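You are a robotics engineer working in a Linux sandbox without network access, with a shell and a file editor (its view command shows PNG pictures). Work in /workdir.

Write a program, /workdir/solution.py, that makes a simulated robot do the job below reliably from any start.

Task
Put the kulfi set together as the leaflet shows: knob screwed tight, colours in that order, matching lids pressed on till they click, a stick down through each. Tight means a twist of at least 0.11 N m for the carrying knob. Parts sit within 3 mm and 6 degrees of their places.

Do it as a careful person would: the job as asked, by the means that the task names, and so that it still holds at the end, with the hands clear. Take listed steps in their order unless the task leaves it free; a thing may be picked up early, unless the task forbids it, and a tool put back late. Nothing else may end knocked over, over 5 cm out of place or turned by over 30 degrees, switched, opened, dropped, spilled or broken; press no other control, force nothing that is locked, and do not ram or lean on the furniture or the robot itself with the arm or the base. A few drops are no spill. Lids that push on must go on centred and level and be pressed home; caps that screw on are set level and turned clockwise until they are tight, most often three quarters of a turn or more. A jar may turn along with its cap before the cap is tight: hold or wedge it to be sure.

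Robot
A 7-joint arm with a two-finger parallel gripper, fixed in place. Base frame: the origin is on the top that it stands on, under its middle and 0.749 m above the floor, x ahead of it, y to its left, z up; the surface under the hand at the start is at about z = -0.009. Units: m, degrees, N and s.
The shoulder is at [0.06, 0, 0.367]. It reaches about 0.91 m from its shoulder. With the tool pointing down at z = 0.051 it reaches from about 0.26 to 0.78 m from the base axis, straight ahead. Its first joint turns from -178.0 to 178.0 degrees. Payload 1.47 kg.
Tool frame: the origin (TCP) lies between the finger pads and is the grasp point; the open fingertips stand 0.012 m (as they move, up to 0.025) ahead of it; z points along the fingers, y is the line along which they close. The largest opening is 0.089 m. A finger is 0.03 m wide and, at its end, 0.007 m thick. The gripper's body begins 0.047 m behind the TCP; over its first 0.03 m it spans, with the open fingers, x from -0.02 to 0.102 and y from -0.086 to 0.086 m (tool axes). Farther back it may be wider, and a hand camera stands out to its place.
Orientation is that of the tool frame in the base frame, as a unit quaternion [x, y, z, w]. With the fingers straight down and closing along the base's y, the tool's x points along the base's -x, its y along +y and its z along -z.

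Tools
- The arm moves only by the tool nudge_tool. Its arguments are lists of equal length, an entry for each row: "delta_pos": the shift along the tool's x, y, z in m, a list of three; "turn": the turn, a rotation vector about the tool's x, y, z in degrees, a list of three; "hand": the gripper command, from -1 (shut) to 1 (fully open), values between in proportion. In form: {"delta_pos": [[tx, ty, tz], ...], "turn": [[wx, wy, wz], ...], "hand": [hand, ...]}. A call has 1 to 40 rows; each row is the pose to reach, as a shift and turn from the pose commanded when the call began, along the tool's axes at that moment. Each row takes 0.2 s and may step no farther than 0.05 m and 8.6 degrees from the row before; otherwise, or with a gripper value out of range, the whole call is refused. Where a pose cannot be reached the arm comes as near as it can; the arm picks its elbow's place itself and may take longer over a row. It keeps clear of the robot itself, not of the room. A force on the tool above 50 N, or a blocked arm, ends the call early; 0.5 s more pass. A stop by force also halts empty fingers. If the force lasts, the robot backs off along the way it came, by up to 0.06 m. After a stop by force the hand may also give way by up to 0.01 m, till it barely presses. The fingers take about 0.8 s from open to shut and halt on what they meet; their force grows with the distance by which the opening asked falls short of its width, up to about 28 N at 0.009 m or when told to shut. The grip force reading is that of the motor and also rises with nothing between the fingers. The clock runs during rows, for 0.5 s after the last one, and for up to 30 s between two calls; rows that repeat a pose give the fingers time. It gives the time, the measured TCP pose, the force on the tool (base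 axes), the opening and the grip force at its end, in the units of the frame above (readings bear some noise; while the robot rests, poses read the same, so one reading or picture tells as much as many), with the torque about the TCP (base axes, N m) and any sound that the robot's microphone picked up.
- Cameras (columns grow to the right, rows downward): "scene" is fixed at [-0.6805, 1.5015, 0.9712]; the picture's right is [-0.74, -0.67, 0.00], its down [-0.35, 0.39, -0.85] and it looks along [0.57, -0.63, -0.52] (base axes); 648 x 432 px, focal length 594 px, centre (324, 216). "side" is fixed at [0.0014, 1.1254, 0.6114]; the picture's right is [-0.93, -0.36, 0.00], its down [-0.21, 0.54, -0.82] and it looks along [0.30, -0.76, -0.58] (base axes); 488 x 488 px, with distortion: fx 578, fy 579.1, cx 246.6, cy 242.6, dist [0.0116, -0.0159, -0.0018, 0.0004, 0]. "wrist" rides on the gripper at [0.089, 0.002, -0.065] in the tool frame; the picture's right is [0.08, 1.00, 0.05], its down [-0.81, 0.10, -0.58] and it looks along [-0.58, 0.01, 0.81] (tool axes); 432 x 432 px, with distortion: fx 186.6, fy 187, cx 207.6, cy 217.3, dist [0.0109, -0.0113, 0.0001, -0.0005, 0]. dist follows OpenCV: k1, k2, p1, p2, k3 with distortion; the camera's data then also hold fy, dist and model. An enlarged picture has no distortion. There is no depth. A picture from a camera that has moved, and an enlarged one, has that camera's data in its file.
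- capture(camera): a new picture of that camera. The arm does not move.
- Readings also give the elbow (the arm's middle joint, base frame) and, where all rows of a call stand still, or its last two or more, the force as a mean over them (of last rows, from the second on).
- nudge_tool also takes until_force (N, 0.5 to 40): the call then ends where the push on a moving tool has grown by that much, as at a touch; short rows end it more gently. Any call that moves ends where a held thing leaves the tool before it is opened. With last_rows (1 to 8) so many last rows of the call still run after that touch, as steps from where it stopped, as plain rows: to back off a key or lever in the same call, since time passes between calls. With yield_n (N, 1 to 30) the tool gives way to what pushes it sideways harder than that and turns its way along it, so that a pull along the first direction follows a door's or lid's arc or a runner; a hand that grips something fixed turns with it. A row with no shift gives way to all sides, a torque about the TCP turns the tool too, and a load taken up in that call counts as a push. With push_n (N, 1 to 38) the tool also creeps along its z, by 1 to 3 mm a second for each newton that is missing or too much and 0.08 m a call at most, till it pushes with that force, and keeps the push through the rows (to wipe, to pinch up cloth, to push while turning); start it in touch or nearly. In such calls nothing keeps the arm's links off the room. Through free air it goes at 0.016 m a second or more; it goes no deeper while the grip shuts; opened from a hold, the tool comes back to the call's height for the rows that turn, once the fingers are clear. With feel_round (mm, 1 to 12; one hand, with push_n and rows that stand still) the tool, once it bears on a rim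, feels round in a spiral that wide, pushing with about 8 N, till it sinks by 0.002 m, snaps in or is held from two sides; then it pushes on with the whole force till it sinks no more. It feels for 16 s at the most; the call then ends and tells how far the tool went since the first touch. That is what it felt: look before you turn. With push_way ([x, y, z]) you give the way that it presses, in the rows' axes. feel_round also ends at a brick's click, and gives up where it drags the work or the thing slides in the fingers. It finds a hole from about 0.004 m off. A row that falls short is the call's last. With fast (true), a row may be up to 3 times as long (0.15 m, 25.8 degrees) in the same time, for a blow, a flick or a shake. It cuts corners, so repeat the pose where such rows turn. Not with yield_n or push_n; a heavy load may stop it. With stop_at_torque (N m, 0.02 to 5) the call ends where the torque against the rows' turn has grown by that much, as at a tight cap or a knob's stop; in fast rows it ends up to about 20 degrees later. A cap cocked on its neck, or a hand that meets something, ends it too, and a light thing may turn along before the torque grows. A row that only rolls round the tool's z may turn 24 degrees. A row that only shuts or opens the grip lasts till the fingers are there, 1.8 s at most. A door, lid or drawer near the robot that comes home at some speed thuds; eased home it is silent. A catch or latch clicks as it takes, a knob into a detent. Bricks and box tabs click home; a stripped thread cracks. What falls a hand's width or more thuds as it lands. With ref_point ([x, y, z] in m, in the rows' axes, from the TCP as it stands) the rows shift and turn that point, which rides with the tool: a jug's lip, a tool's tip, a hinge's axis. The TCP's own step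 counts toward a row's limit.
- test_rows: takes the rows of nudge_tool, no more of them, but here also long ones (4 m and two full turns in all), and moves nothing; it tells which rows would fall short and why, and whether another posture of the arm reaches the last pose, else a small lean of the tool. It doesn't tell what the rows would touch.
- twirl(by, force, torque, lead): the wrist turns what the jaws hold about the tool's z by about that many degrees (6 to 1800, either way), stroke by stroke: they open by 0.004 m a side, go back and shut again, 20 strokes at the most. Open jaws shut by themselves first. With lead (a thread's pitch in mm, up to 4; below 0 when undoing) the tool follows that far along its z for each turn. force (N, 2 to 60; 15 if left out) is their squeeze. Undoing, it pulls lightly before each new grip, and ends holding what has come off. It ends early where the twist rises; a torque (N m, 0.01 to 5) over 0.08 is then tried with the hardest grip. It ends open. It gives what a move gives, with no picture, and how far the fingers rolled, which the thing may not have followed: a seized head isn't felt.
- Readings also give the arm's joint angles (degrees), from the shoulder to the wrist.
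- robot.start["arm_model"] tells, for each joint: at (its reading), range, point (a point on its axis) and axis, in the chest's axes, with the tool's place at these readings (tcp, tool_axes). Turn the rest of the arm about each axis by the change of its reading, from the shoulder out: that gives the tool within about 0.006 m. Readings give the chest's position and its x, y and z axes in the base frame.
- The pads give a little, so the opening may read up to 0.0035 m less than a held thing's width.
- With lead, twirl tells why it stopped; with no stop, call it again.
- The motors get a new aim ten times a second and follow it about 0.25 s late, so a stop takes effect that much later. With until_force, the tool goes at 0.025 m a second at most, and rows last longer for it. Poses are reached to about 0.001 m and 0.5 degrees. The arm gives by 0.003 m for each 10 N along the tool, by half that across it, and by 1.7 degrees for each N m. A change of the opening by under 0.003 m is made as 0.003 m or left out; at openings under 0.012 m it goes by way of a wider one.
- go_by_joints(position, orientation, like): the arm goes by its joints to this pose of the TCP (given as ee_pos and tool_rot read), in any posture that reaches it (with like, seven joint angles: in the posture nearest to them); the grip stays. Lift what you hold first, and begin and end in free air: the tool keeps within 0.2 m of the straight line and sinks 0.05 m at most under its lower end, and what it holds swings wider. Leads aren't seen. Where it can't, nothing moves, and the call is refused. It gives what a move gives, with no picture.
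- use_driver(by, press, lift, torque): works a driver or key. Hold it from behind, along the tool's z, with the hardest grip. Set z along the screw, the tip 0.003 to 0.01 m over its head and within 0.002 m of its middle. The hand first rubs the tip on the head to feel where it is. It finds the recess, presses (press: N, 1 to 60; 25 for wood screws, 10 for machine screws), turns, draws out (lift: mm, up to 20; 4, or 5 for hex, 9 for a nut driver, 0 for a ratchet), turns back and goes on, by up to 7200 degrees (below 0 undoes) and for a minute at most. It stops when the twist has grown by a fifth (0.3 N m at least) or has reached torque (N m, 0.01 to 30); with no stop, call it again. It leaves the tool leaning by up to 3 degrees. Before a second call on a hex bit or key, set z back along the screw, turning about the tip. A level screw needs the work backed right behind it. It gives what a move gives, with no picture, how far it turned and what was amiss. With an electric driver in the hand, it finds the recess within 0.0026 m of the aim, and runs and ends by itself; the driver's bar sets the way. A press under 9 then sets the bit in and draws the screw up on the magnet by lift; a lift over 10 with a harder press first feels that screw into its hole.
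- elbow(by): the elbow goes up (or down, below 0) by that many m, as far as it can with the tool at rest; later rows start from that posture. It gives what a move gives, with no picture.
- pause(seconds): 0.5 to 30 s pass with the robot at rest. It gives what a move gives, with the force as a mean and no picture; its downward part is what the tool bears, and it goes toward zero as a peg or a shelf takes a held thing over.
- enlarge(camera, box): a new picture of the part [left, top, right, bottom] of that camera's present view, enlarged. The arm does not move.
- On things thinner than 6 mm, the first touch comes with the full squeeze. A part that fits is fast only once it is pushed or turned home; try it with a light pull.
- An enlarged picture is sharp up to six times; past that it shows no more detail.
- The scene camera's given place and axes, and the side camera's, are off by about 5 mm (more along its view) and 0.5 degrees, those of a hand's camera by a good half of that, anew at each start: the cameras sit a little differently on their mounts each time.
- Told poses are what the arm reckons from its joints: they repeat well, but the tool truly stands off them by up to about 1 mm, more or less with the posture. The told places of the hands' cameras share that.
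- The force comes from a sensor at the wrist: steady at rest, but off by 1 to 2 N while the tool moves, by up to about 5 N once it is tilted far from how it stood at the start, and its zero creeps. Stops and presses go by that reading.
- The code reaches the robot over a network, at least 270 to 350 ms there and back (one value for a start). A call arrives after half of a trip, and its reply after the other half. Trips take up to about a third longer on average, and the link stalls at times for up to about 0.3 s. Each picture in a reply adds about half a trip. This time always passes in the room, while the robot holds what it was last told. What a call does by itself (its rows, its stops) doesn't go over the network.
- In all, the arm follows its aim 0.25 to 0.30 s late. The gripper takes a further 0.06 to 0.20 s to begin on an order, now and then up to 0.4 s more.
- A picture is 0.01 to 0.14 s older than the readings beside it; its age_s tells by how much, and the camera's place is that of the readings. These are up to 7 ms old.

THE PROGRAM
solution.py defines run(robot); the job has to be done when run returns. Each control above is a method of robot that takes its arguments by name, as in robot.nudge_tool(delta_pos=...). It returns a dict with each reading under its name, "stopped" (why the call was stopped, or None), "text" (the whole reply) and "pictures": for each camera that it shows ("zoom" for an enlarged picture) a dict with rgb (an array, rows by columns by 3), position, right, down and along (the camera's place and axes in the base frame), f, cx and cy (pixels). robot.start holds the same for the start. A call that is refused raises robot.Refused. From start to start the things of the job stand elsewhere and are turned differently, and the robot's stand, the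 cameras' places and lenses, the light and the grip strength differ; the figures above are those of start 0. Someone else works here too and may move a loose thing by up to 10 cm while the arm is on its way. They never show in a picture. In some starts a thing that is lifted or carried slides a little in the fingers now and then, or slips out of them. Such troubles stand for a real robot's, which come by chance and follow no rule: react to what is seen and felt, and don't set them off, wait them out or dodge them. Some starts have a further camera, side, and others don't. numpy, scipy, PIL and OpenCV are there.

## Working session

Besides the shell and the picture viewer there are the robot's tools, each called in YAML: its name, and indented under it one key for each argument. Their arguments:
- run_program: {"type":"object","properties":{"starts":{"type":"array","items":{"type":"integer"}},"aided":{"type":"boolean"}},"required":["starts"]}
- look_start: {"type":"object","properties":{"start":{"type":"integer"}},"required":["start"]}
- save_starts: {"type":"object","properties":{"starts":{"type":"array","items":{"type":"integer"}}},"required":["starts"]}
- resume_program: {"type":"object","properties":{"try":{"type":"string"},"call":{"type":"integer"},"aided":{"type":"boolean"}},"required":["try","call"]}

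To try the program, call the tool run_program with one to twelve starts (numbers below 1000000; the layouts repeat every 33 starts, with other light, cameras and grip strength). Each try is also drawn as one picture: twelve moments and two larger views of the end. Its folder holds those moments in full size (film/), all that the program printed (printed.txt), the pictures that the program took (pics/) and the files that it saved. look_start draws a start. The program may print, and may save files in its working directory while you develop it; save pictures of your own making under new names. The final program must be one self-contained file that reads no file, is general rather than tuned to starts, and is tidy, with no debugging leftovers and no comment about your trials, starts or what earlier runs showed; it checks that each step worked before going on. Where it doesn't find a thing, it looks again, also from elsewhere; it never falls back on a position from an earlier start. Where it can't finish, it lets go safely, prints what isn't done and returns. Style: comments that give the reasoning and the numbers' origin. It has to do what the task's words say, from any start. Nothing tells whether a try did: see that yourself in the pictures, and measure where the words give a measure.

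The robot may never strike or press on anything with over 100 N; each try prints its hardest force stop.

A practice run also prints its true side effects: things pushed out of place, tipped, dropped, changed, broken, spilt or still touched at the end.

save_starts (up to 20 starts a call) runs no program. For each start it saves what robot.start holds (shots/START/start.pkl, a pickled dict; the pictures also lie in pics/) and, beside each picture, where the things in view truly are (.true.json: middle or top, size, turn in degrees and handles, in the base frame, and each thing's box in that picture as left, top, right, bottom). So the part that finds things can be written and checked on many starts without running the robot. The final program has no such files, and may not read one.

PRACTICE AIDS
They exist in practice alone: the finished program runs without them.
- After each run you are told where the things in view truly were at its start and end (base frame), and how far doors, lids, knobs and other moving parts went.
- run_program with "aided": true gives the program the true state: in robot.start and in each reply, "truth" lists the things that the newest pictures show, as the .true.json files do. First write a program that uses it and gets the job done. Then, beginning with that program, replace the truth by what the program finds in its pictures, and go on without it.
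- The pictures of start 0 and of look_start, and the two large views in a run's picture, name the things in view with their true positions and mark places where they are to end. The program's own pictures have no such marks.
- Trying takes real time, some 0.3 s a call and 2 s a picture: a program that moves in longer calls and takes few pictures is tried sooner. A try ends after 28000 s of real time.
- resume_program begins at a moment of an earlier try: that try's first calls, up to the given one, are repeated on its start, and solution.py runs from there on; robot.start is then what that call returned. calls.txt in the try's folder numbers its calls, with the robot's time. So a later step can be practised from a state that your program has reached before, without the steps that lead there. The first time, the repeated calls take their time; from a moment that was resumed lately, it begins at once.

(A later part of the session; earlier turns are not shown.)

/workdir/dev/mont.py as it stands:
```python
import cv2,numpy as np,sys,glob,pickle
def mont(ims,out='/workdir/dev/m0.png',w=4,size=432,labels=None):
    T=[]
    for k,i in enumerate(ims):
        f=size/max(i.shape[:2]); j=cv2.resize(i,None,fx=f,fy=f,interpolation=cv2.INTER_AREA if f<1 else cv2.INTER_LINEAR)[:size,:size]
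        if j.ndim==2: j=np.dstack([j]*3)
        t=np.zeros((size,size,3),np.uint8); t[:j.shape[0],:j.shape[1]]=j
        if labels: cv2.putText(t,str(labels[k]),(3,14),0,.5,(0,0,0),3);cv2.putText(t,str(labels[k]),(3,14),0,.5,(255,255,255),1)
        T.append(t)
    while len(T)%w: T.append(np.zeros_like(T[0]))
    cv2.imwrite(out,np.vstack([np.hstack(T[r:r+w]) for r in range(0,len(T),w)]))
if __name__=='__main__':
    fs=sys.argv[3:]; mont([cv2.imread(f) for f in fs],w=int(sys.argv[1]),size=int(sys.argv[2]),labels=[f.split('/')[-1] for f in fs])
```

run_program:
  starts: [1012,1013,1014,1015,1016,1017,1018,1019,1020,1021,1022]

```text
start 1012: the program ran to its end; ended at 1469 s after 760 calls; force stops 0; side effects: none; picture: runs/042_start1012/film.png
truly, at the start (base frame, m): kulfi stand middle [0.285, 0.159, 0.054], turned -90.0 degrees; yellow kulfi mould middle [0.097, 0.317, 0.045], turned -116.0 degrees; bamboo stick middle [0.343, 0.413, 0.074], turned -80.0 degrees; pink kulfi mould middle [0.085, 0.485, 0.045], turned 8.0 degrees; bamboo stick middle [0.311, 0.405, 0.074], turned -72.0 degrees; green kulfi mould middle [-0.008, 0.462, 0.041], turned 106.0 degrees; bamboo stick middle [0.334, 0.455, 0.074], turned -100.0 degrees; yellow kulfi mould middle [0.241, 0.342, 0.045], turned 46.0 degrees; bamboo stick middle [0.301, 0.448, 0.074], turned -77.0 degrees; pink kulfi mould middle [0.198, 0.411, 0.045], turned -165.0 degrees; bamboo stick middle [0.324, 0.499, 0.074], turned -88.0 degrees; green kulfi mould middle [0.16, 0.5, 0.045], turned 120.0 degrees; bamboo stick middle [0.287, 0.492, 0.074], turned -121.0 degrees; carrying knob middle [0.379, -0.123, 0.014], turned 19.0 degrees; yellow mould lid middle [0.337, -0.02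, 0.008], turned 24.0 degrees; pink mould lid middle [0.189, -0.08, 0.008], turned 105.0 degrees
truly, at the end (base frame, m): kulfi stand middle [0.285, 0.159, 0.054], turned -90.0 degrees; yellow kulfi mould middle [0.285, 0.097, 0.049], turned -118.0 degrees; bamboo stick middle [0.285, 0.097, 0.078], turned -155.0 degrees; pink kulfi mould middle [0.338, 0.128, 0.049], turned -125.0 degrees; bamboo stick middle [0.231, 0.128, 0.078], turned -110.0 degrees; green kulfi mould middle [0.23, 0.128, 0.049], turned -62.0 degrees; bamboo stick middle [0.338, 0.128, 0.078], turned -139.0 degrees; yellow kulfi mould middle [0.285, 0.222, 0.049], turned 20.0 degrees; bamboo stick middle [0.231, 0.191, 0.078], turned -57.0 degrees; pink kulfi mould middle [0.231, 0.19, 0.049], turned 135.0 degrees; bamboo stick middle [0.34, 0.191, 0.078], turned -119.0 degrees; green kulfi mould middle [0.34, 0.191, 0.049], turned 60.0 degrees; bamboo stick middle [0.285, 0.221, 0.078], turned -157.0 degrees; carrying knob middle [0.285, 0.159, 0.12], turned 35.0 degrees; yellow mould lid middle [0.285, 0.222, 0.1], turned 80.0 degrees; pink mould lid middle [0.338, 0.128, 0.1], turned 55.0 degrees

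start 1013: the program ran to its end; ended at 1615 s after 845 calls; force stops 0; side effects: none; picture: runs/042_start1013/film.png
truly, at the start (base frame, m): kulfi stand middle [0.299, 0.076, 0.057], turned -97.0 degrees; green kulfi mould middle [0.207, 0.32, 0.047], turned 70.0 degrees; bamboo stick middle [0.391, 0.274, 0.079], turned -49.0 degrees; yellow kulfi mould middle [0.309, 0.226, 0.047], turned -102.0 degrees; bamboo stick middle [0.358, 0.277, 0.079], turned -99.0 degrees; pink kulfi mould middle [0.19, 0.254, 0.047], turned 30.0 degrees; bamboo stick middle [0.397, 0.32, 0.079], turned -125.0 degrees; green kulfi mould middle [0.307, 0.312, 0.047], turned -114.0 degrees; bamboo stick middle [0.365, 0.323, 0.079], turned -99.0 degrees; yellow kulfi mould middle [0.285, 0.386, 0.047], turned -99.0 degrees; bamboo stick middle [0.404, 0.364, 0.079], turned -76.0 degrees; pink kulfi mould middle [0.039, 0.329, 0.043], turned -58.0 degrees; bamboo stick middle [0.368, 0.374, 0.079], turned -138.0 degrees; carrying knob middle [0.208, -0.161, 0.015], turned -69.0 degrees; green mould lid middle [0.36, -0.134, 0.009], turned -75.0 degrees; yellow mould lid middle [0.345, -0.309, 0.009], turned -164.0 degrees
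truly, at the end (base frame, m): kulfi stand middle [0.299, 0.076, 0.057], turned -97.0 degrees; green kulfi mould middle [0.207, 0.32, 0.047], turned 70.0 degrees; bamboo stick middle [0.391, 0.274, 0.079], turned -49.0 degrees; yellow kulfi mould middle [0.309, 0.226, 0.047], turned -102.0 degrees; bamboo stick middle [0.358, 0.277, 0.079], turned -99.0 degrees; pink kulfi mould middle [0.19, 0.254, 0.047], turned 30.0 degrees; bamboo stick middle [0.397, 0.32, 0.079], turned -125.0 degrees; green kulfi mould middle [0.307, 0.312, 0.047], turned -114.0 degrees; bamboo stick middle [0.365, 0.323, 0.079], turned -99.0 degrees; yellow kulfi mould middle [0.285, 0.386, 0.047], turned -99.0 degrees; bamboo stick middle [0.404, 0.364, 0.079], turned -76.0 degrees; pink kulfi mould middle [0.039, 0.329, 0.043], turned -58.0 degrees; bamboo stick middle [0.368, 0.374, 0.079], turned -138.0 degrees; carrying knob middle [0.209, -0.176, 0.015], turned 65.0 degrees; green mould lid middle [0.36, -0.134, 0.009], turned -75.0 degrees; yellow mould lid middle [0.345, -0.309, 0.009], turned -164.0 degrees
Stopped: the hand finds no way to the black knob.  Not fitted: 1 x knob, 6 x mould, 6 x lid, 6 x stick

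start 1014: the program ran to its end; ended at 1518 s after 760 calls; force stops 0; side effects: none; picture: runs/042_start1014/film.png
truly, at the start (base frame, m): kulfi stand middle [0.27, -0.156, 0.061], turned -135.0 degrees; green kulfi mould middle [0.537, 0.253, 0.048], turned 24.0 degrees; bamboo stick middle [0.559, -0.107, 0.082], turned -147.0 degrees; pink kulfi mould middle [0.469, -0.035, 0.052], turned 78.0 degrees; bamboo stick middle [0.539, -0.075, 0.082], turned -178.0 degrees; yellow kulfi mould middle [0.392, 0.016, 0.052], turned -2.0 degrees; bamboo stick middle [0.596, -0.08, 0.082], turned 180.0 degrees; green kulfi mould middle [0.521, 0.014, 0.052], turned -128.0 degrees; bamboo stick middle [0.579, -0.054, 0.082], turned -147.0 degrees; pink kulfi mould middle [0.41, 0.194, 0.048], turned 175.0 degrees; bamboo stick middle [0.635, -0.058, 0.082], turned -147.0 degrees; yellow kulfi mould middle [0.604, 0.036, 0.052], turned -7.0 degrees; bamboo stick middle [0.617, -0.03, 0.082], turned -147.0 degrees; carrying knob middle [0.182, -0.362, 0.021], turned -160.0 degrees; green mould lid middle [-0.016, -0.314, 0.014], turned 62.0 degrees; pink mould lid middle [0.092, -0.22, 0.014], turned -46.0 degrees
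truly, at the end (base frame, m): kulfi stand middle [0.27, -0.157, 0.061], turned -135.0 degrees; green kulfi mould middle [0.315, -0.111, 0.056], turned -46.0 degrees; bamboo stick middle [0.208, -0.141, 0.086], turned 113.0 degrees; pink kulfi mould middle [0.287, -0.218, 0.056], turned -91.0 degrees; bamboo stick middle [0.253, -0.095, 0.086], turned 172.0 degrees; yellow kulfi mould middle [0.208, -0.141, 0.056], turned -61.0 degrees; bamboo stick middle [0.315, -0.111, 0.086], turned 169.0 degrees; green kulfi mould middle [0.225, -0.201, 0.056], turned -59.0 degrees; bamboo stick middle [0.225, -0.201, 0.086], turned 8.0 degrees; pink kulfi mould middle [0.253, -0.095, 0.056], turned -76.0 degrees; bamboo stick middle [0.332, -0.173, 0.086], turned -159.0 degrees; yellow kulfi mould middle [0.332, -0.172, 0.056], turned 23.0 degrees; bamboo stick middle [0.287, -0.218, 0.086], turned 170.0 degrees; carrying knob middle [0.27, -0.157, 0.129], turned -17.0 degrees; green mould lid middle [0.315, -0.111, 0.108], turned -158.0 degrees; pink mould lid middle [0.287, -0.218, 0.108], turned 25.0 degrees

start 1015: the program ran to its end; ended at 1384 s after 720 calls; force stops 0; side effects: none; picture: runs/042_start1015/film.png
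truly, at the start (base frame, m): kulfi stand middle [0.29, 0.063, 0.057], turned -105.0 degrees; green kulfi mould middle [0.164, 0.442, 0.044], turned -82.0 degrees; bamboo stick middle [0.424, 0.26, 0.077], turned -113.0 degrees; pink kulfi mould middle [0.336, 0.326, 0.048], turned 145.0 degrees; bamboo stick middle [0.391, 0.265, 0.077], turned -92.0 degrees; yellow kulfi mould middle [0.205, 0.26, 0.048], turned 111.0 degrees; bamboo stick middle [0.421, 0.309, 0.077], turned -72.0 degrees; green kulfi mould middle [0.33, 0.401, 0.048], turned -26.0 degrees; bamboo stick middle [0.392, 0.308, 0.077], turned -115.0 degrees; pink kulfi mould middle [0.103, 0.365, 0.044], turned 154.0 degrees; bamboo stick middle [0.422, 0.349, 0.077], turned -38.0 degrees; yellow kulfi mould middle [0.308, 0.256, 0.048], turned 178.0 degrees; bamboo stick middle [0.394, 0.352, 0.077], turned -92.0 degrees; carrying knob middle [0.371, -0.217, 0.018], turned -39.0 degrees; green mould lid middle [0.195, -0.272, 0.012], turned -103.0 degrees; pink mould lid middle [0.302, -0.221, 0.012], turned -30.0 degrees
truly, at the end (base frame, m): kulfi stand middle [0.289, 0.063, 0.057], turned -105.0 degrees; green kulfi mould middle [0.273, 0.003, 0.052], turned -172.0 degrees; bamboo stick middle [0.273, 0.004, 0.081], turned 157.0 degrees; pink kulfi mould middle [0.333, 0.02, 0.052], turned 143.0 degrees; bamboo stick middle [0.229, 0.048, 0.081], turned -123.0 degrees; yellow kulfi mould middle [0.229, 0.047, 0.052], turned 63.0 degrees; bamboo stick middle [0.334, 0.019, 0.081], turned -76.0 degrees; green kulfi mould middle [0.305, 0.123, 0.052], turned -126.0 degrees; bamboo stick middle [0.245, 0.106, 0.081], turned 87.0 degrees; pink kulfi mould middle [0.246, 0.106, 0.052],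 turned 49.0 degrees; bamboo stick middle [0.349, 0.08, 0.081], turned -8.0 degrees; yellow kulfi mould middle [0.349, 0.079, 0.052], turned 7.0 degrees; bamboo stick middle [0.305, 0.124, 0.081], turned 140.0 degrees; carrying knob middle [0.289, 0.063, 0.122], turned 164.0 degrees; green mould lid middle [0.305, 0.123, 0.102], turned -23.0 degrees; pink mould lid middle [0.246, 0.106, 0.102], turned 44.0 degrees

start 1016: the program ran to its end; ended at 1415 s after 752 calls; force stops 0; side effects: none; picture: runs/042_start1016/film.png
truly, at the start (base frame, m): kulfi stand middle [0.315, 0.173, 0.052], turned -81.0 degrees; pink kulfi mould middle [0.307, 0.327, 0.044], turned 152.0 degrees; bamboo stick middle [0.42, 0.349, 0.072], turned -101.0 degrees; green kulfi mould middle [0.365, 0.526, 0.044], turned 2.0 degrees; bamboo stick middle [0.392, 0.351, 0.072], turned -85.0 degrees; yellow kulfi mould middle [0.202, 0.384, 0.044], turned 159.0 degrees; bamboo stick middle [0.428, 0.391, 0.072], turned -101.0 degrees; pink kulfi mould middle [0.179, 0.513, 0.039], turned 95.0 degrees; bamboo stick middle [0.397, 0.397, 0.072], turned -101.0 degrees; green kulfi mould middle [0.342, 0.417, 0.044], turned 177.0 degrees; bamboo stick middle [0.437, 0.433, 0.072], turned -101.0 degrees; yellow kulfi mould middle [0.307, 0.543, 0.044], turned 105.0 degrees; bamboo stick middle [0.406, 0.438, 0.072], turned -136.0 degrees; carrying knob middle [0.374, -0.099, 0.014], turned 152.0 degrees; pink mould lid middle [0.183, -0.106, 0.008], turned -140.0 degrees; green mould lid middle [0.272, -0.036, 0.008], turned -9.0 degrees
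truly, at the end (base frame, m): kulfi stand middle [0.314, 0.173, 0.052], turned -82.0 degrees; pink kulfi mould middle [0.322, 0.113, 0.047], turned -138.0 degrees; bamboo stick middle [0.259, 0.196, 0.075], turned -41.0 degrees; green kulfi mould middle [0.369, 0.15, 0.047], turned -18.0 degrees; bamboo stick middle [0.267, 0.136, 0.075], turned 114.0 degrees; yellow kulfi mould middle [0.267, 0.136, 0.047], turned 120.0 degrees; bamboo stick middle [0.307, 0.233, 0.075], turned -121.0 degrees; pink kulfi mould middle [0.307, 0.232, 0.047], turned 25.0 degrees; bamboo stick middle [0.322, 0.113, 0.075], turned -82.0 degrees; green kulfi mould middle [0.259, 0.196, 0.047], turned 37.0 degrees; bamboo stick middle [0.362, 0.21, 0.075], turned -71.0 degrees; yellow kulfi mould middle [0.362, 0.21, 0.047], turned 16.0 degrees; bamboo stick middle [0.37, 0.15, 0.075], turned -159.0 degrees; carrying knob middle [0.314, 0.173, 0.116], turned 169.0 degrees; pink mould lid middle [0.307, 0.232, 0.097], turned -81.0 degrees; green mould lid middle [0.369, 0.15, 0.097], turned 0.0 degrees

start 1017: the program ran to its end; ended at 1386 s after 686 calls; force stops 0; side effects: none; picture: runs/042_start1017/film.png
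truly, at the start (base frame, m): kulfi stand middle [0.254, 0.252, 0.065], turned -104.0 degrees; yellow kulfi mould middle [0.123, 0.404, 0.055], turned 40.0 degrees; bamboo stick middle [0.21, 0.634, 0.087], turned 29.0 degrees; pink kulfi mould middle [0.203, 0.517, 0.055], turned 49.0 degrees; bamboo stick middle [0.216, 0.598, 0.087], turned 20.0 degrees; green kulfi mould middle [0.269, 0.544, 0.055], turned 159.0 degrees; bamboo stick middle [0.165, 0.624, 0.087], turned -7.0 degrees; yellow kulfi mould middle [0.102, 0.476, 0.055], turned 34.0 degrees; bamboo stick middle [0.165, 0.588, 0.087], turned 6.0 degrees; pink kulfi mould middle [0.031, 0.495, 0.051], turned -2.0 degrees; bamboo stick middle [0.113, 0.619, 0.088], turned 6.0 degrees; green kulfi mould middle [0.287, 0.442, 0.055], turned 44.0 degrees; bamboo stick middle [0.12, 0.588, 0.087], turned 14.0 degrees; carrying knob middle [0.403, -0.053, 0.022], turned -67.0 degrees; yellow mould lid middle [0.325, -0.059, 0.015], turned -39.0 degrees; pink mould lid middle [0.217, 0.05, 0.015], turned 103.0 degrees
truly, at the end (base frame, m): kulfi stand middle [0.254, 0.252, 0.065], turned -104.0 degrees; yellow kulfi mould middle [0.236, 0.185, 0.06], turned -139.0 degrees; bamboo stick middle [0.269, 0.318, 0.092], turned -25.0 degrees; pink kulfi mould middle [0.204, 0.299, 0.06], turned -25.0 degrees; bamboo stick middle [0.303, 0.205, 0.092], turned -23.0 degrees; green kulfi mould middle [0.32, 0.27, 0.06], turned 170.0 degrees; bamboo stick middle [0.32, 0.269, 0.092], turned -37.0 degrees; yellow kulfi mould middle [0.27, 0.318, 0.06], turned 5.0 degrees; bamboo stick middle [0.187, 0.232, 0.092], turned -8.0 degrees; pink kulfi mould middle [0.302, 0.204, 0.06], turned -72.0 degrees; bamboo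 stick middle [0.204, 0.299, 0.092], turned -23.0 degrees; green kulfi mould middle [0.187, 0.232, 0.06], turned 67.0 degrees; bamboo stick middle [0.236, 0.185, 0.092], turned 132.0 degrees; carrying knob middle [0.254, 0.252, 0.138], turned 58.0 degrees; yellow mould lid middle [0.27, 0.318, 0.116], turned 53.0 degrees; pink mould lid middle [0.204, 0.299, 0.116], turned -131.0 degrees

start 1018: the program ran to its end; ended at 1448 s after 755 calls; force stops 0; side effects: none; picture: runs/042_start1018/film.png
truly, at the start (base frame, m): kulfi stand middle [0.269, 0.196, 0.055], turned -94.0 degrees; pink kulfi mould middle [0.114, 0.38, 0.047], turned 79.0 degrees; bamboo stick middle [0.32, 0.531, 0.075], turned 65.0 degrees; green kulfi mould middle [0.039, 0.48, 0.043], turned -179.0 degrees; bamboo stick middle [0.353, 0.535, 0.075], turned 96.0 degrees; yellow kulfi mould middle [0.253, 0.476, 0.047], turned 178.0 degrees; bamboo stick middle [0.322, 0.49, 0.075], turned 93.0 degrees; pink kulfi mould middle [0.155, 0.47, 0.047], turned 77.0 degrees; bamboo stick middle [0.358, 0.494, 0.075], turned 96.0 degrees; green kulfi mould middle [0.246, 0.55, 0.047], turned -162.0 degrees; bamboo stick middle [0.327, 0.449, 0.075], turned 107.0 degrees; yellow kulfi mould middle [0.254, 0.393, 0.047], turned -144.0 degrees; bamboo stick middle [0.362, 0.452, 0.075], turned 96.0 degrees; carrying knob middle [0.355, -0.127, 0.019], turned 147.0 degrees; pink mould lid middle [0.174, -0.068, 0.013], turned 1.0 degrees; green mould lid middle [0.177, -0.006, 0.013], turned -20.0 degrees
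truly, at the end (base frame, m): kulfi stand middle [0.268, 0.196, 0.055], turned -93.0 degrees; pink kulfi mould middle [0.264, 0.137, 0.05], turned -132.0 degrees; bamboo stick middle [0.271, 0.255, 0.078], turned 58.0 degrees; green kulfi mould middle [0.218, 0.229, 0.05], turned -149.0 degrees; bamboo stick middle [0.321, 0.223, 0.078], turned 77.0 degrees; yellow kulfi mould middle [0.321, 0.223, 0.05], turned 58.0 degrees; bamboo stick middle [0.218, 0.229, 0.078], turned 164.0 degrees; pink kulfi mould middle [0.271, 0.255, 0.05], turned 47.0 degrees; bamboo stick middle [0.316, 0.163, 0.078], turned 72.0 degrees; green kulfi mould middle [0.316, 0.163, 0.05], turned 178.0 degrees; bamboo stick middle [0.215, 0.17, 0.078], turned 117.0 degrees; yellow kulfi mould middle [0.215, 0.169, 0.05], turned -12.0 degrees; bamboo stick middle [0.265, 0.137, 0.078], turned -44.0 degrees; carrying knob middle [0.268, 0.196, 0.118], turned -103.0 degrees; pink mould lid middle [0.271, 0.255, 0.099], turned 72.0 degrees; green mould lid middle [0.316, 0.163, 0.099], turned 9.0 degrees

start 1019: the program ran to its end; ended at 1375 s after 745 calls; force stops 0; side effects: none; picture: runs/042_start1019/film.png
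truly, at the start (base frame, m): kulfi stand middle [0.427, 0.025, 0.058], turned -128.0 degrees; yellow kulfi mould middle [0.633, 0.167, 0.048], turned -59.0 degrees; bamboo stick middle [0.658, 0.061, 0.08], turned -154.0 degrees; pink kulfi mould middle [0.715, 0.233, 0.048], turned 44.0 degrees; bamboo stick middle [0.64, 0.098, 0.08], turned -149.0 degrees; green kulfi mould middle [0.451, 0.386, 0.044], turned -49.0 degrees; bamboo stick middle [0.704, 0.087, 0.08], turned -168.0 degrees; yellow kulfi mould middle [0.622, 0.266, 0.048], turned -47.0 degrees; bamboo stick middle [0.687, 0.116, 0.08], turned -154.0 degrees; pink kulfi mould middle [0.573, 0.14, 0.048], turned -6.0 degrees; bamboo stick middle [0.743, 0.105, 0.08], turned -135.0 degrees; green kulfi mould middle [0.535, 0.202, 0.048], turned 36.0 degrees; bamboo stick middle [0.731, 0.143, 0.08], turned -162.0 degrees; carrying knob middle [0.286, -0.336, 0.015], turned -43.0 degrees; yellow mould lid middle [0.288, -0.078, 0.008], turned 44.0 degrees; pink mould lid middle [0.255, -0.21, 0.008], turned 93.0 degrees
truly, at the end (base frame, m): kulfi stand middle [0.427, 0.025, 0.058], turned -128.0 degrees; yellow kulfi mould middle [0.385, -0.029, 0.053], turned -80.0 degrees; bamboo stick middle [0.384, -0.029, 0.085], turned -143.0 degrees; pink kulfi mould middle [0.453, -0.038, 0.053], turned 46.0 degrees; bamboo stick middle [0.359, 0.035, 0.085], turned -151.0 degrees; green kulfi mould middle [0.494, 0.017, 0.053], turned 118.0 degrees; bamboo stick middle [0.453, -0.039, 0.085], turned -87.0 degrees; yellow kulfi mould middle [0.47, 0.081, 0.053], turned -67.0 degrees; bamboo stick middle [0.402, 0.089, 0.085], turned -155.0 degrees; pink kulfi mould middle [0.401, 0.09, 0.053], turned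 45.0 degrees; bamboo stick middle [0.495, 0.017, 0.085], turned -146.0 degrees; green kulfi mould middle [0.359, 0.035, 0.053], turned 46.0 degrees; bamboo stick middle [0.469, 0.08, 0.085], turned -161.0 degrees; carrying knob middle [0.427, 0.025, 0.131], turned -75.0 degrees; yellow mould lid middle [0.385, -0.029, 0.109], turned 93.0 degrees; pink mould lid middle [0.453, -0.038, 0.109], turned -4.0 degrees

start 1020: the program ran to its end; ended at 2612 s after 1410 calls; force stops 0; side effects: none; picture: runs/042_start1020/film.png
truly, at the start (base frame, m): kulfi stand middle [0.271, 0.127, 0.056], turned -50.0 degrees; green kulfi mould middle [0.341, 0.355, 0.047], turned 36.0 degrees; bamboo stick middle [0.268, 0.577, 0.077], turned -13.0 degrees; pink kulfi mould middle [0.255, 0.361, 0.047], turned -121.0 degrees; bamboo stick middle [0.277, 0.547, 0.077], turned 17.0 degrees; yellow kulfi mould middle [0.233, 0.45, 0.047], turned 141.0 degrees; bamboo stick middle [0.226, 0.565, 0.077], turned 43.0 degrees; green kulfi mould middle [0.354, 0.457, 0.047], turned 148.0 degrees; bamboo stick middle [0.236, 0.53, 0.077], turned 15.0 degrees; pink kulfi mould middle [0.055, 0.415, 0.043], turned 156.0 degrees; bamboo stick middle [0.184, 0.55, 0.077], turned 12.0 degrees; yellow kulfi mould middle [0.157, 0.396, 0.047], turned -61.0 degrees; bamboo stick middle [0.193, 0.522, 0.077], turned 17.0 degrees; carrying knob middle [0.451, -0.047, 0.017], turned 21.0 degrees; green mould lid middle [0.278, -0.075, 0.01], turned 168.0 degrees; pink mould lid middle [0.417, -0.172, 0.01], turned 124.0 degrees
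truly, at the end (base frame, m): kulfi stand middle [0.271, 0.127, 0.056], turned -50.0 degrees; green kulfi mould middle [0.23, 0.174, 0.051], turned 98.0 degrees; bamboo stick middle [0.332, 0.138, 0.081], turned -50.0 degrees; pink kulfi mould middle [0.208, 0.115, 0.051], turned -142.0 degrees; bamboo stick middle [0.311, 0.08, 0.081], turned 106.0 degrees; yellow kulfi mould middle [0.292, 0.186, 0.051], turned 161.0 degrees; bamboo stick middle [0.291, 0.186, 0.081], turned 4.0 degrees; green kulfi mould middle [0.311, 0.079, 0.051], turned 27.0 degrees; bamboo stick middle [0.249, 0.068, 0.081], turned -47.0 degrees; pink kulfi mould middle [0.332, 0.138, 0.051], turned 114.0 degrees; bamboo stick middle [0.23, 0.174, 0.081], turned -42.0 degrees; yellow kulfi mould middle [0.248, 0.068, 0.051], turned -100.0 degrees; bamboo stick middle [0.209, 0.115, 0.081], turned 116.0 degrees; carrying knob middle [0.271, 0.127, 0.123], turned -62.0 degrees; green mould lid middle [0.311, 0.079, 0.103], turned -152.0 degrees; pink mould lid middle [0.208, 0.115, 0.103], turned 158.0 degrees

start 1021: the program ran to its end; ended at 1614 s after 812 calls; force stops 0; side effects: none; picture: runs/042_start1021/film.png
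truly, at the start (base frame, m): kulfi stand middle [0.296, -0.002, 0.059], turned -132.0 degrees; green kulfi mould middle [0.317, 0.368, 0.05], turned 177.0 degrees; bamboo stick middle [0.46, 0.188, 0.08], turned -97.0 degrees; pink kulfi mould middle [0.34, 0.261, 0.05], turned 161.0 degrees; bamboo stick middle [0.427, 0.196, 0.08], turned -97.0 degrees; yellow kulfi mould middle [0.34, 0.173, 0.05], turned 136.0 degrees; bamboo stick middle [0.466, 0.236, 0.08], turned -97.0 degrees; green kulfi mould middle [0.376, 0.321, 0.05], turned 142.0 degrees; bamboo stick middle [0.433, 0.24, 0.08], turned -97.0 degrees; pink kulfi mould middle [0.053, 0.34, 0.046], turned 52.0 degrees; bamboo stick middle [0.471, 0.276, 0.08], turned -97.0 degrees; yellow kulfi mould middle [0.243, 0.229, 0.05], turned -180.0 degrees; bamboo stick middle [0.438, 0.281, 0.08], turned -97.0 degrees; carrying knob middle [0.257, -0.373, 0.019], turned -161.0 degrees; green mould lid middle [0.113, -0.351, 0.013], turned -31.0 degrees; pink mould lid middle [0.219, -0.264, 0.013], turned 91.0 degrees
truly, at the end (base frame, m): kulfi stand middle [0.296, -0.001, 0.059], turned -132.0 degrees; green kulfi mould middle [0.252, -0.049, 0.054], turned 107.0 degrees; bamboo stick middle [0.277, 0.059, 0.083], turned 101.0 degrees; pink kulfi mould middle [0.315, -0.061, 0.054], turned -76.0 degrees; bamboo stick middle [0.233, 0.013, 0.083], turned -137.0 degrees; yellow kulfi mould middle [0.358, -0.014, 0.054], turned 96.0 degrees; bamboo stick middle [0.315, -0.062, 0.083], turned 72.0 degrees; green kulfi mould middle [0.338, 0.046, 0.054], turned 47.0 degrees; bamboo stick middle [0.252, -0.048, 0.083], turned -129.0 degrees; pink kulfi mould middle [0.276, 0.059, 0.054], turned -88.0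 degrees; bamboo stick middle [0.358, -0.014, 0.083], turned -117.0 degrees; yellow kulfi mould middle [0.234, 0.013, 0.054], turned -59.0 degrees; bamboo stick middle [0.339, 0.046, 0.083], turned 123.0 degrees; carrying knob middle [0.296, -0.001, 0.126], turned 78.0 degrees; green mould lid middle [0.252, -0.049, 0.106], turned 19.0 degrees; pink mould lid middle [0.276, 0.059, 0.106], turned 138.0 degrees

start 1022: the program ran to its end; ended at 1416 s after 696 calls; force stops 0; side effects: none; picture: runs/042_start1022/film.png
truly, at the start (base frame, m): kulfi stand middle [0.303, 0.234, 0.051], turned -99.0 degrees; green kulfi mould middle [-0.023, 0.6, 0.039], turned -134.0 degrees; bamboo stick middle [0.32, 0.433, 0.071], turned -124.0 degrees; yellow kulfi mould middle [0.247, 0.368, 0.043], turned 19.0 degrees; bamboo stick middle [0.289, 0.438, 0.071], turned -97.0 degrees; pink kulfi mould middle [0.196, 0.546, 0.043], turned -27.0 degrees; bamboo stick middle [0.328, 0.475, 0.071], turned -132.0 degrees; green kulfi mould middle [0.144, 0.359, 0.043], turned -48.0 degrees; bamboo stick middle [0.298, 0.48, 0.071], turned -74.0 degrees; yellow kulfi mould middle [0.201, 0.456, 0.043], turned 44.0 degrees; bamboo stick middle [0.331, 0.516, 0.071], turned -97.0 degrees; pink kulfi mould middle [0.013, 0.467, 0.039], turned 167.0 degrees; bamboo stick middle [0.299, 0.52, 0.071], turned -117.0 degrees; carrying knob middle [0.403, -0.122, 0.014], turned 41.0 degrees; green mould lid middle [0.322, -0.139, 0.008], turned -1.0 degrees; yellow mould lid middle [0.197, -0.111, 0.008], turned 139.0 degrees
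truly, at the end (base frame, m): kulfi stand middle [0.303, 0.234, 0.051], turned -99.0 degrees; green kulfi mould middle [0.313, 0.293, 0.046], turned 158.0 degrees; bamboo stick middle [0.294, 0.174, 0.074], turned -115.0 degrees; yellow kulfi mould middle [0.256, 0.272, 0.046], turned -63.0 degrees; bamboo stick middle [0.247, 0.212, 0.074], turned -27.0 degrees; pink kulfi mould middle [0.359, 0.255, 0.046], turned -57.0 degrees; bamboo stick middle [0.35, 0.197, 0.074], turned -161.0 degrees; green kulfi mould middle [0.293, 0.174, 0.046], turned -89.0 degrees; bamboo stick middle [0.257, 0.271, 0.074], turned -88.0 degrees; yellow kulfi mould middle [0.35, 0.196, 0.046], turned -16.0 degrees; bamboo stick middle [0.36, 0.255, 0.074], turned -117.0 degrees; pink kulfi mould middle [0.247, 0.212, 0.046], turned 131.0 degrees; bamboo stick middle [0.313, 0.293, 0.074], turned -143.0 degrees; carrying knob middle [0.303, 0.234, 0.115], turned 56.0 degrees; green mould lid middle [0.293, 0.174, 0.096], turned 88.0 degrees; yellow mould lid middle [0.35, 0.196, 0.096], turned -161.0 degrees
```

View /workdir/runs/042_start1013/film.png

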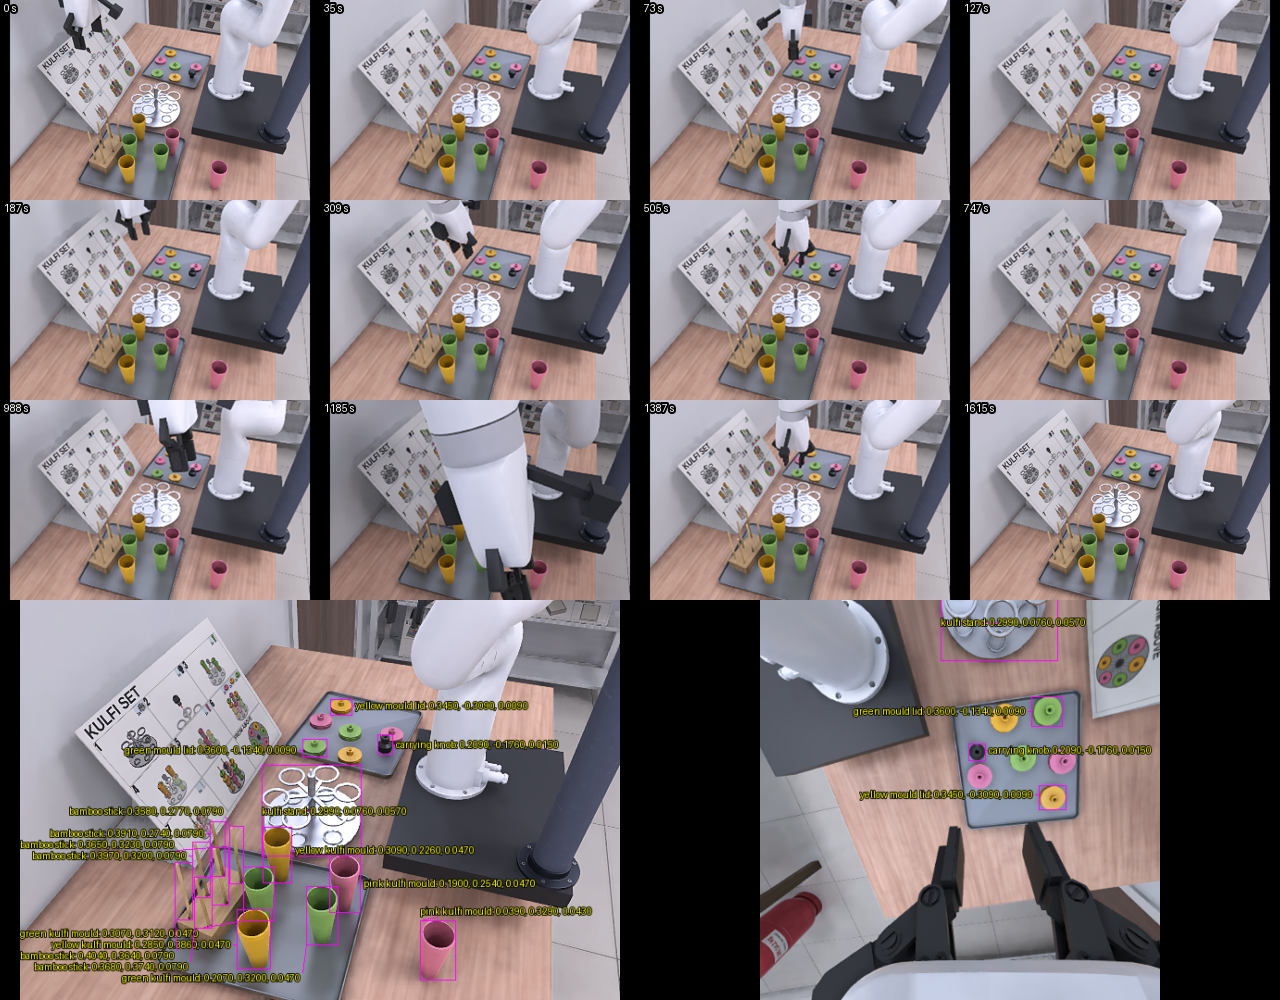

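```bash
cd /workdir/runs/042_start1013; sed -n 62,100p calls.txt | cut -c1-170; ls pics | wc -l; grep -n "HANDLING = " -B16 -A10 ../../src/d_*.py
```

```text
62 84.4 s enlarge
63 104.0 s nudge_tool
64 108.5 s go_by_joints
65 108.8 s test_rows
66 111.5 s nudge_tool
67 111.9 s enlarge
68 114.0 s nudge_tool
69 114.3 s enlarge
70 116.5 s nudge_tool
71 118.6 s nudge_tool
72 122.0 s go_by_joints
73 123.3 s pause
74 123.7 s enlarge
75 124.2 s enlarge
76 126.7 s go_by_joints
77 128.1 s pause
78 128.4 s enlarge
79 129.0 s enlarge
80 130.8 s go_by_joints
81 132.2 s pause
82 132.6 s enlarge
83 133.2 s enlarge
84 135.0 s go_by_joints
85 136.4 s pause
86 136.8 s enlarge
87 137.4 s enlarge
88 139.2 s go_by_joints
89 140.6 s pause
90 140.9 s enlarge
91 141.4 s enlarge
92 144.0 s go_by_joints
93 145.5 s pause
94 145.9 s enlarge
95 146.4 s enlarge
96 148.4 s go_by_joints
97 149.7 s pause
98 150.1 s enlarge
99 150.6 s enlarge
100 152.4 s go_by_joints
714
153-@dataclass
154-class Handling:
155-    """How a part is gripped and where it goes, in mm."""
156-    waist: float        # the height at which the pads bear on it
157-    width: float        # its width there
158-    depth: float        # how far the fingertips go past that
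159-    squeeze: float = 10     # how far under that width the fingers are told to go
160-    lift: float = 70        # how high the hand hovers over it, and lifts it straight
161-    seat: float = 0     # its foot's height over the foot of what carries it
162-    entry: float = 0    # how deep it goes into or over that
163-    play: float = 0     # how far off the middle it still goes in
164-    fallen: float = 0   # the tilt at which it comes to rest after a fall, in degrees
165-    righted: tuple = ()     # tilts from which it settles more nearly the right way up
166-
167-
168-# The thin moulds and a lid's skirt get about 15 N; the other parts are solid where they are gripped.
169:HANDLING = {
170-    KNOB: Handling(waist=25, width=31.2, depth=12, lift=75, seat=118.7, entry=5.1, play=0.8, fallen=71),
171-    MOULD: Handling(waist=92, width=44, depth=12, squeeze=5.5, lift=115, seat=8, entry=58, play=2, fallen=84, righted=(0,)),
172-    LID: Handling(waist=18, width=14.2, depth=5, seat=91.3, entry=6.7, play=1.5),
173-    STICK: Handling(waist=134, width=4.8, depth=6, seat=-87, entry=110, play=2.5, fallen=90),
174-    UPTURNED[KNOB]: Handling(waist=11, width=31.2, depth=8, righted=(90, 80)),
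175-    UPTURNED[LID]: Handling(waist=17, width=50.9, depth=8, squeeze=5.5, fallen=32, righted=(125, 120, 115))}
176-
177-
178-def seat_on(stack, shape):
179-    """A part of this shape as it sits when it has just been set on the stack.
```

```bash
cd /workdir/runs/042_start1013; ls pics/*.png | sed -n 28,64p | tr '\n' ' '; cd ../../dev; python3 mont.py 4 380 $(ls ../runs/042_start1013/pics/*zoom*.png | sed -n '28,29p;53,58p')
```

```text
pics/064_zoom.png pics/068_zoom.png pics/072_zoom.png pics/076_zoom.png pics/083_zoom.png pics/085_zoom.png pics/091_zoom.png pics/092_zoom.png pics/096_zoom.png pics/097_zoom.png pics/100_zoom.png pics/101_zoom.png pics/105_zoom.png pics/106_zoom.png pics/109_zoom.png pics/110_zoom.png pics/114_zoom.png pics/115_zoom.png pics/118_zoom.png pics/119_zoom.png pics/123_zoom.png pics/124_zoom.png pics/127_zoom.png pics/128_zoom.png pics/132_zoom.png pics/135_zoom.png pics/139_zoom.png pics/142_zoom.png pics/146_zoom.png pics/150_zoom.png pics/154_zoom.png pics/159_zoom.png pics/162_zoom.png pics/165_zoom.png pics/170_zoom.png pics/171_zoom.png pics/175_zoom.png 
```

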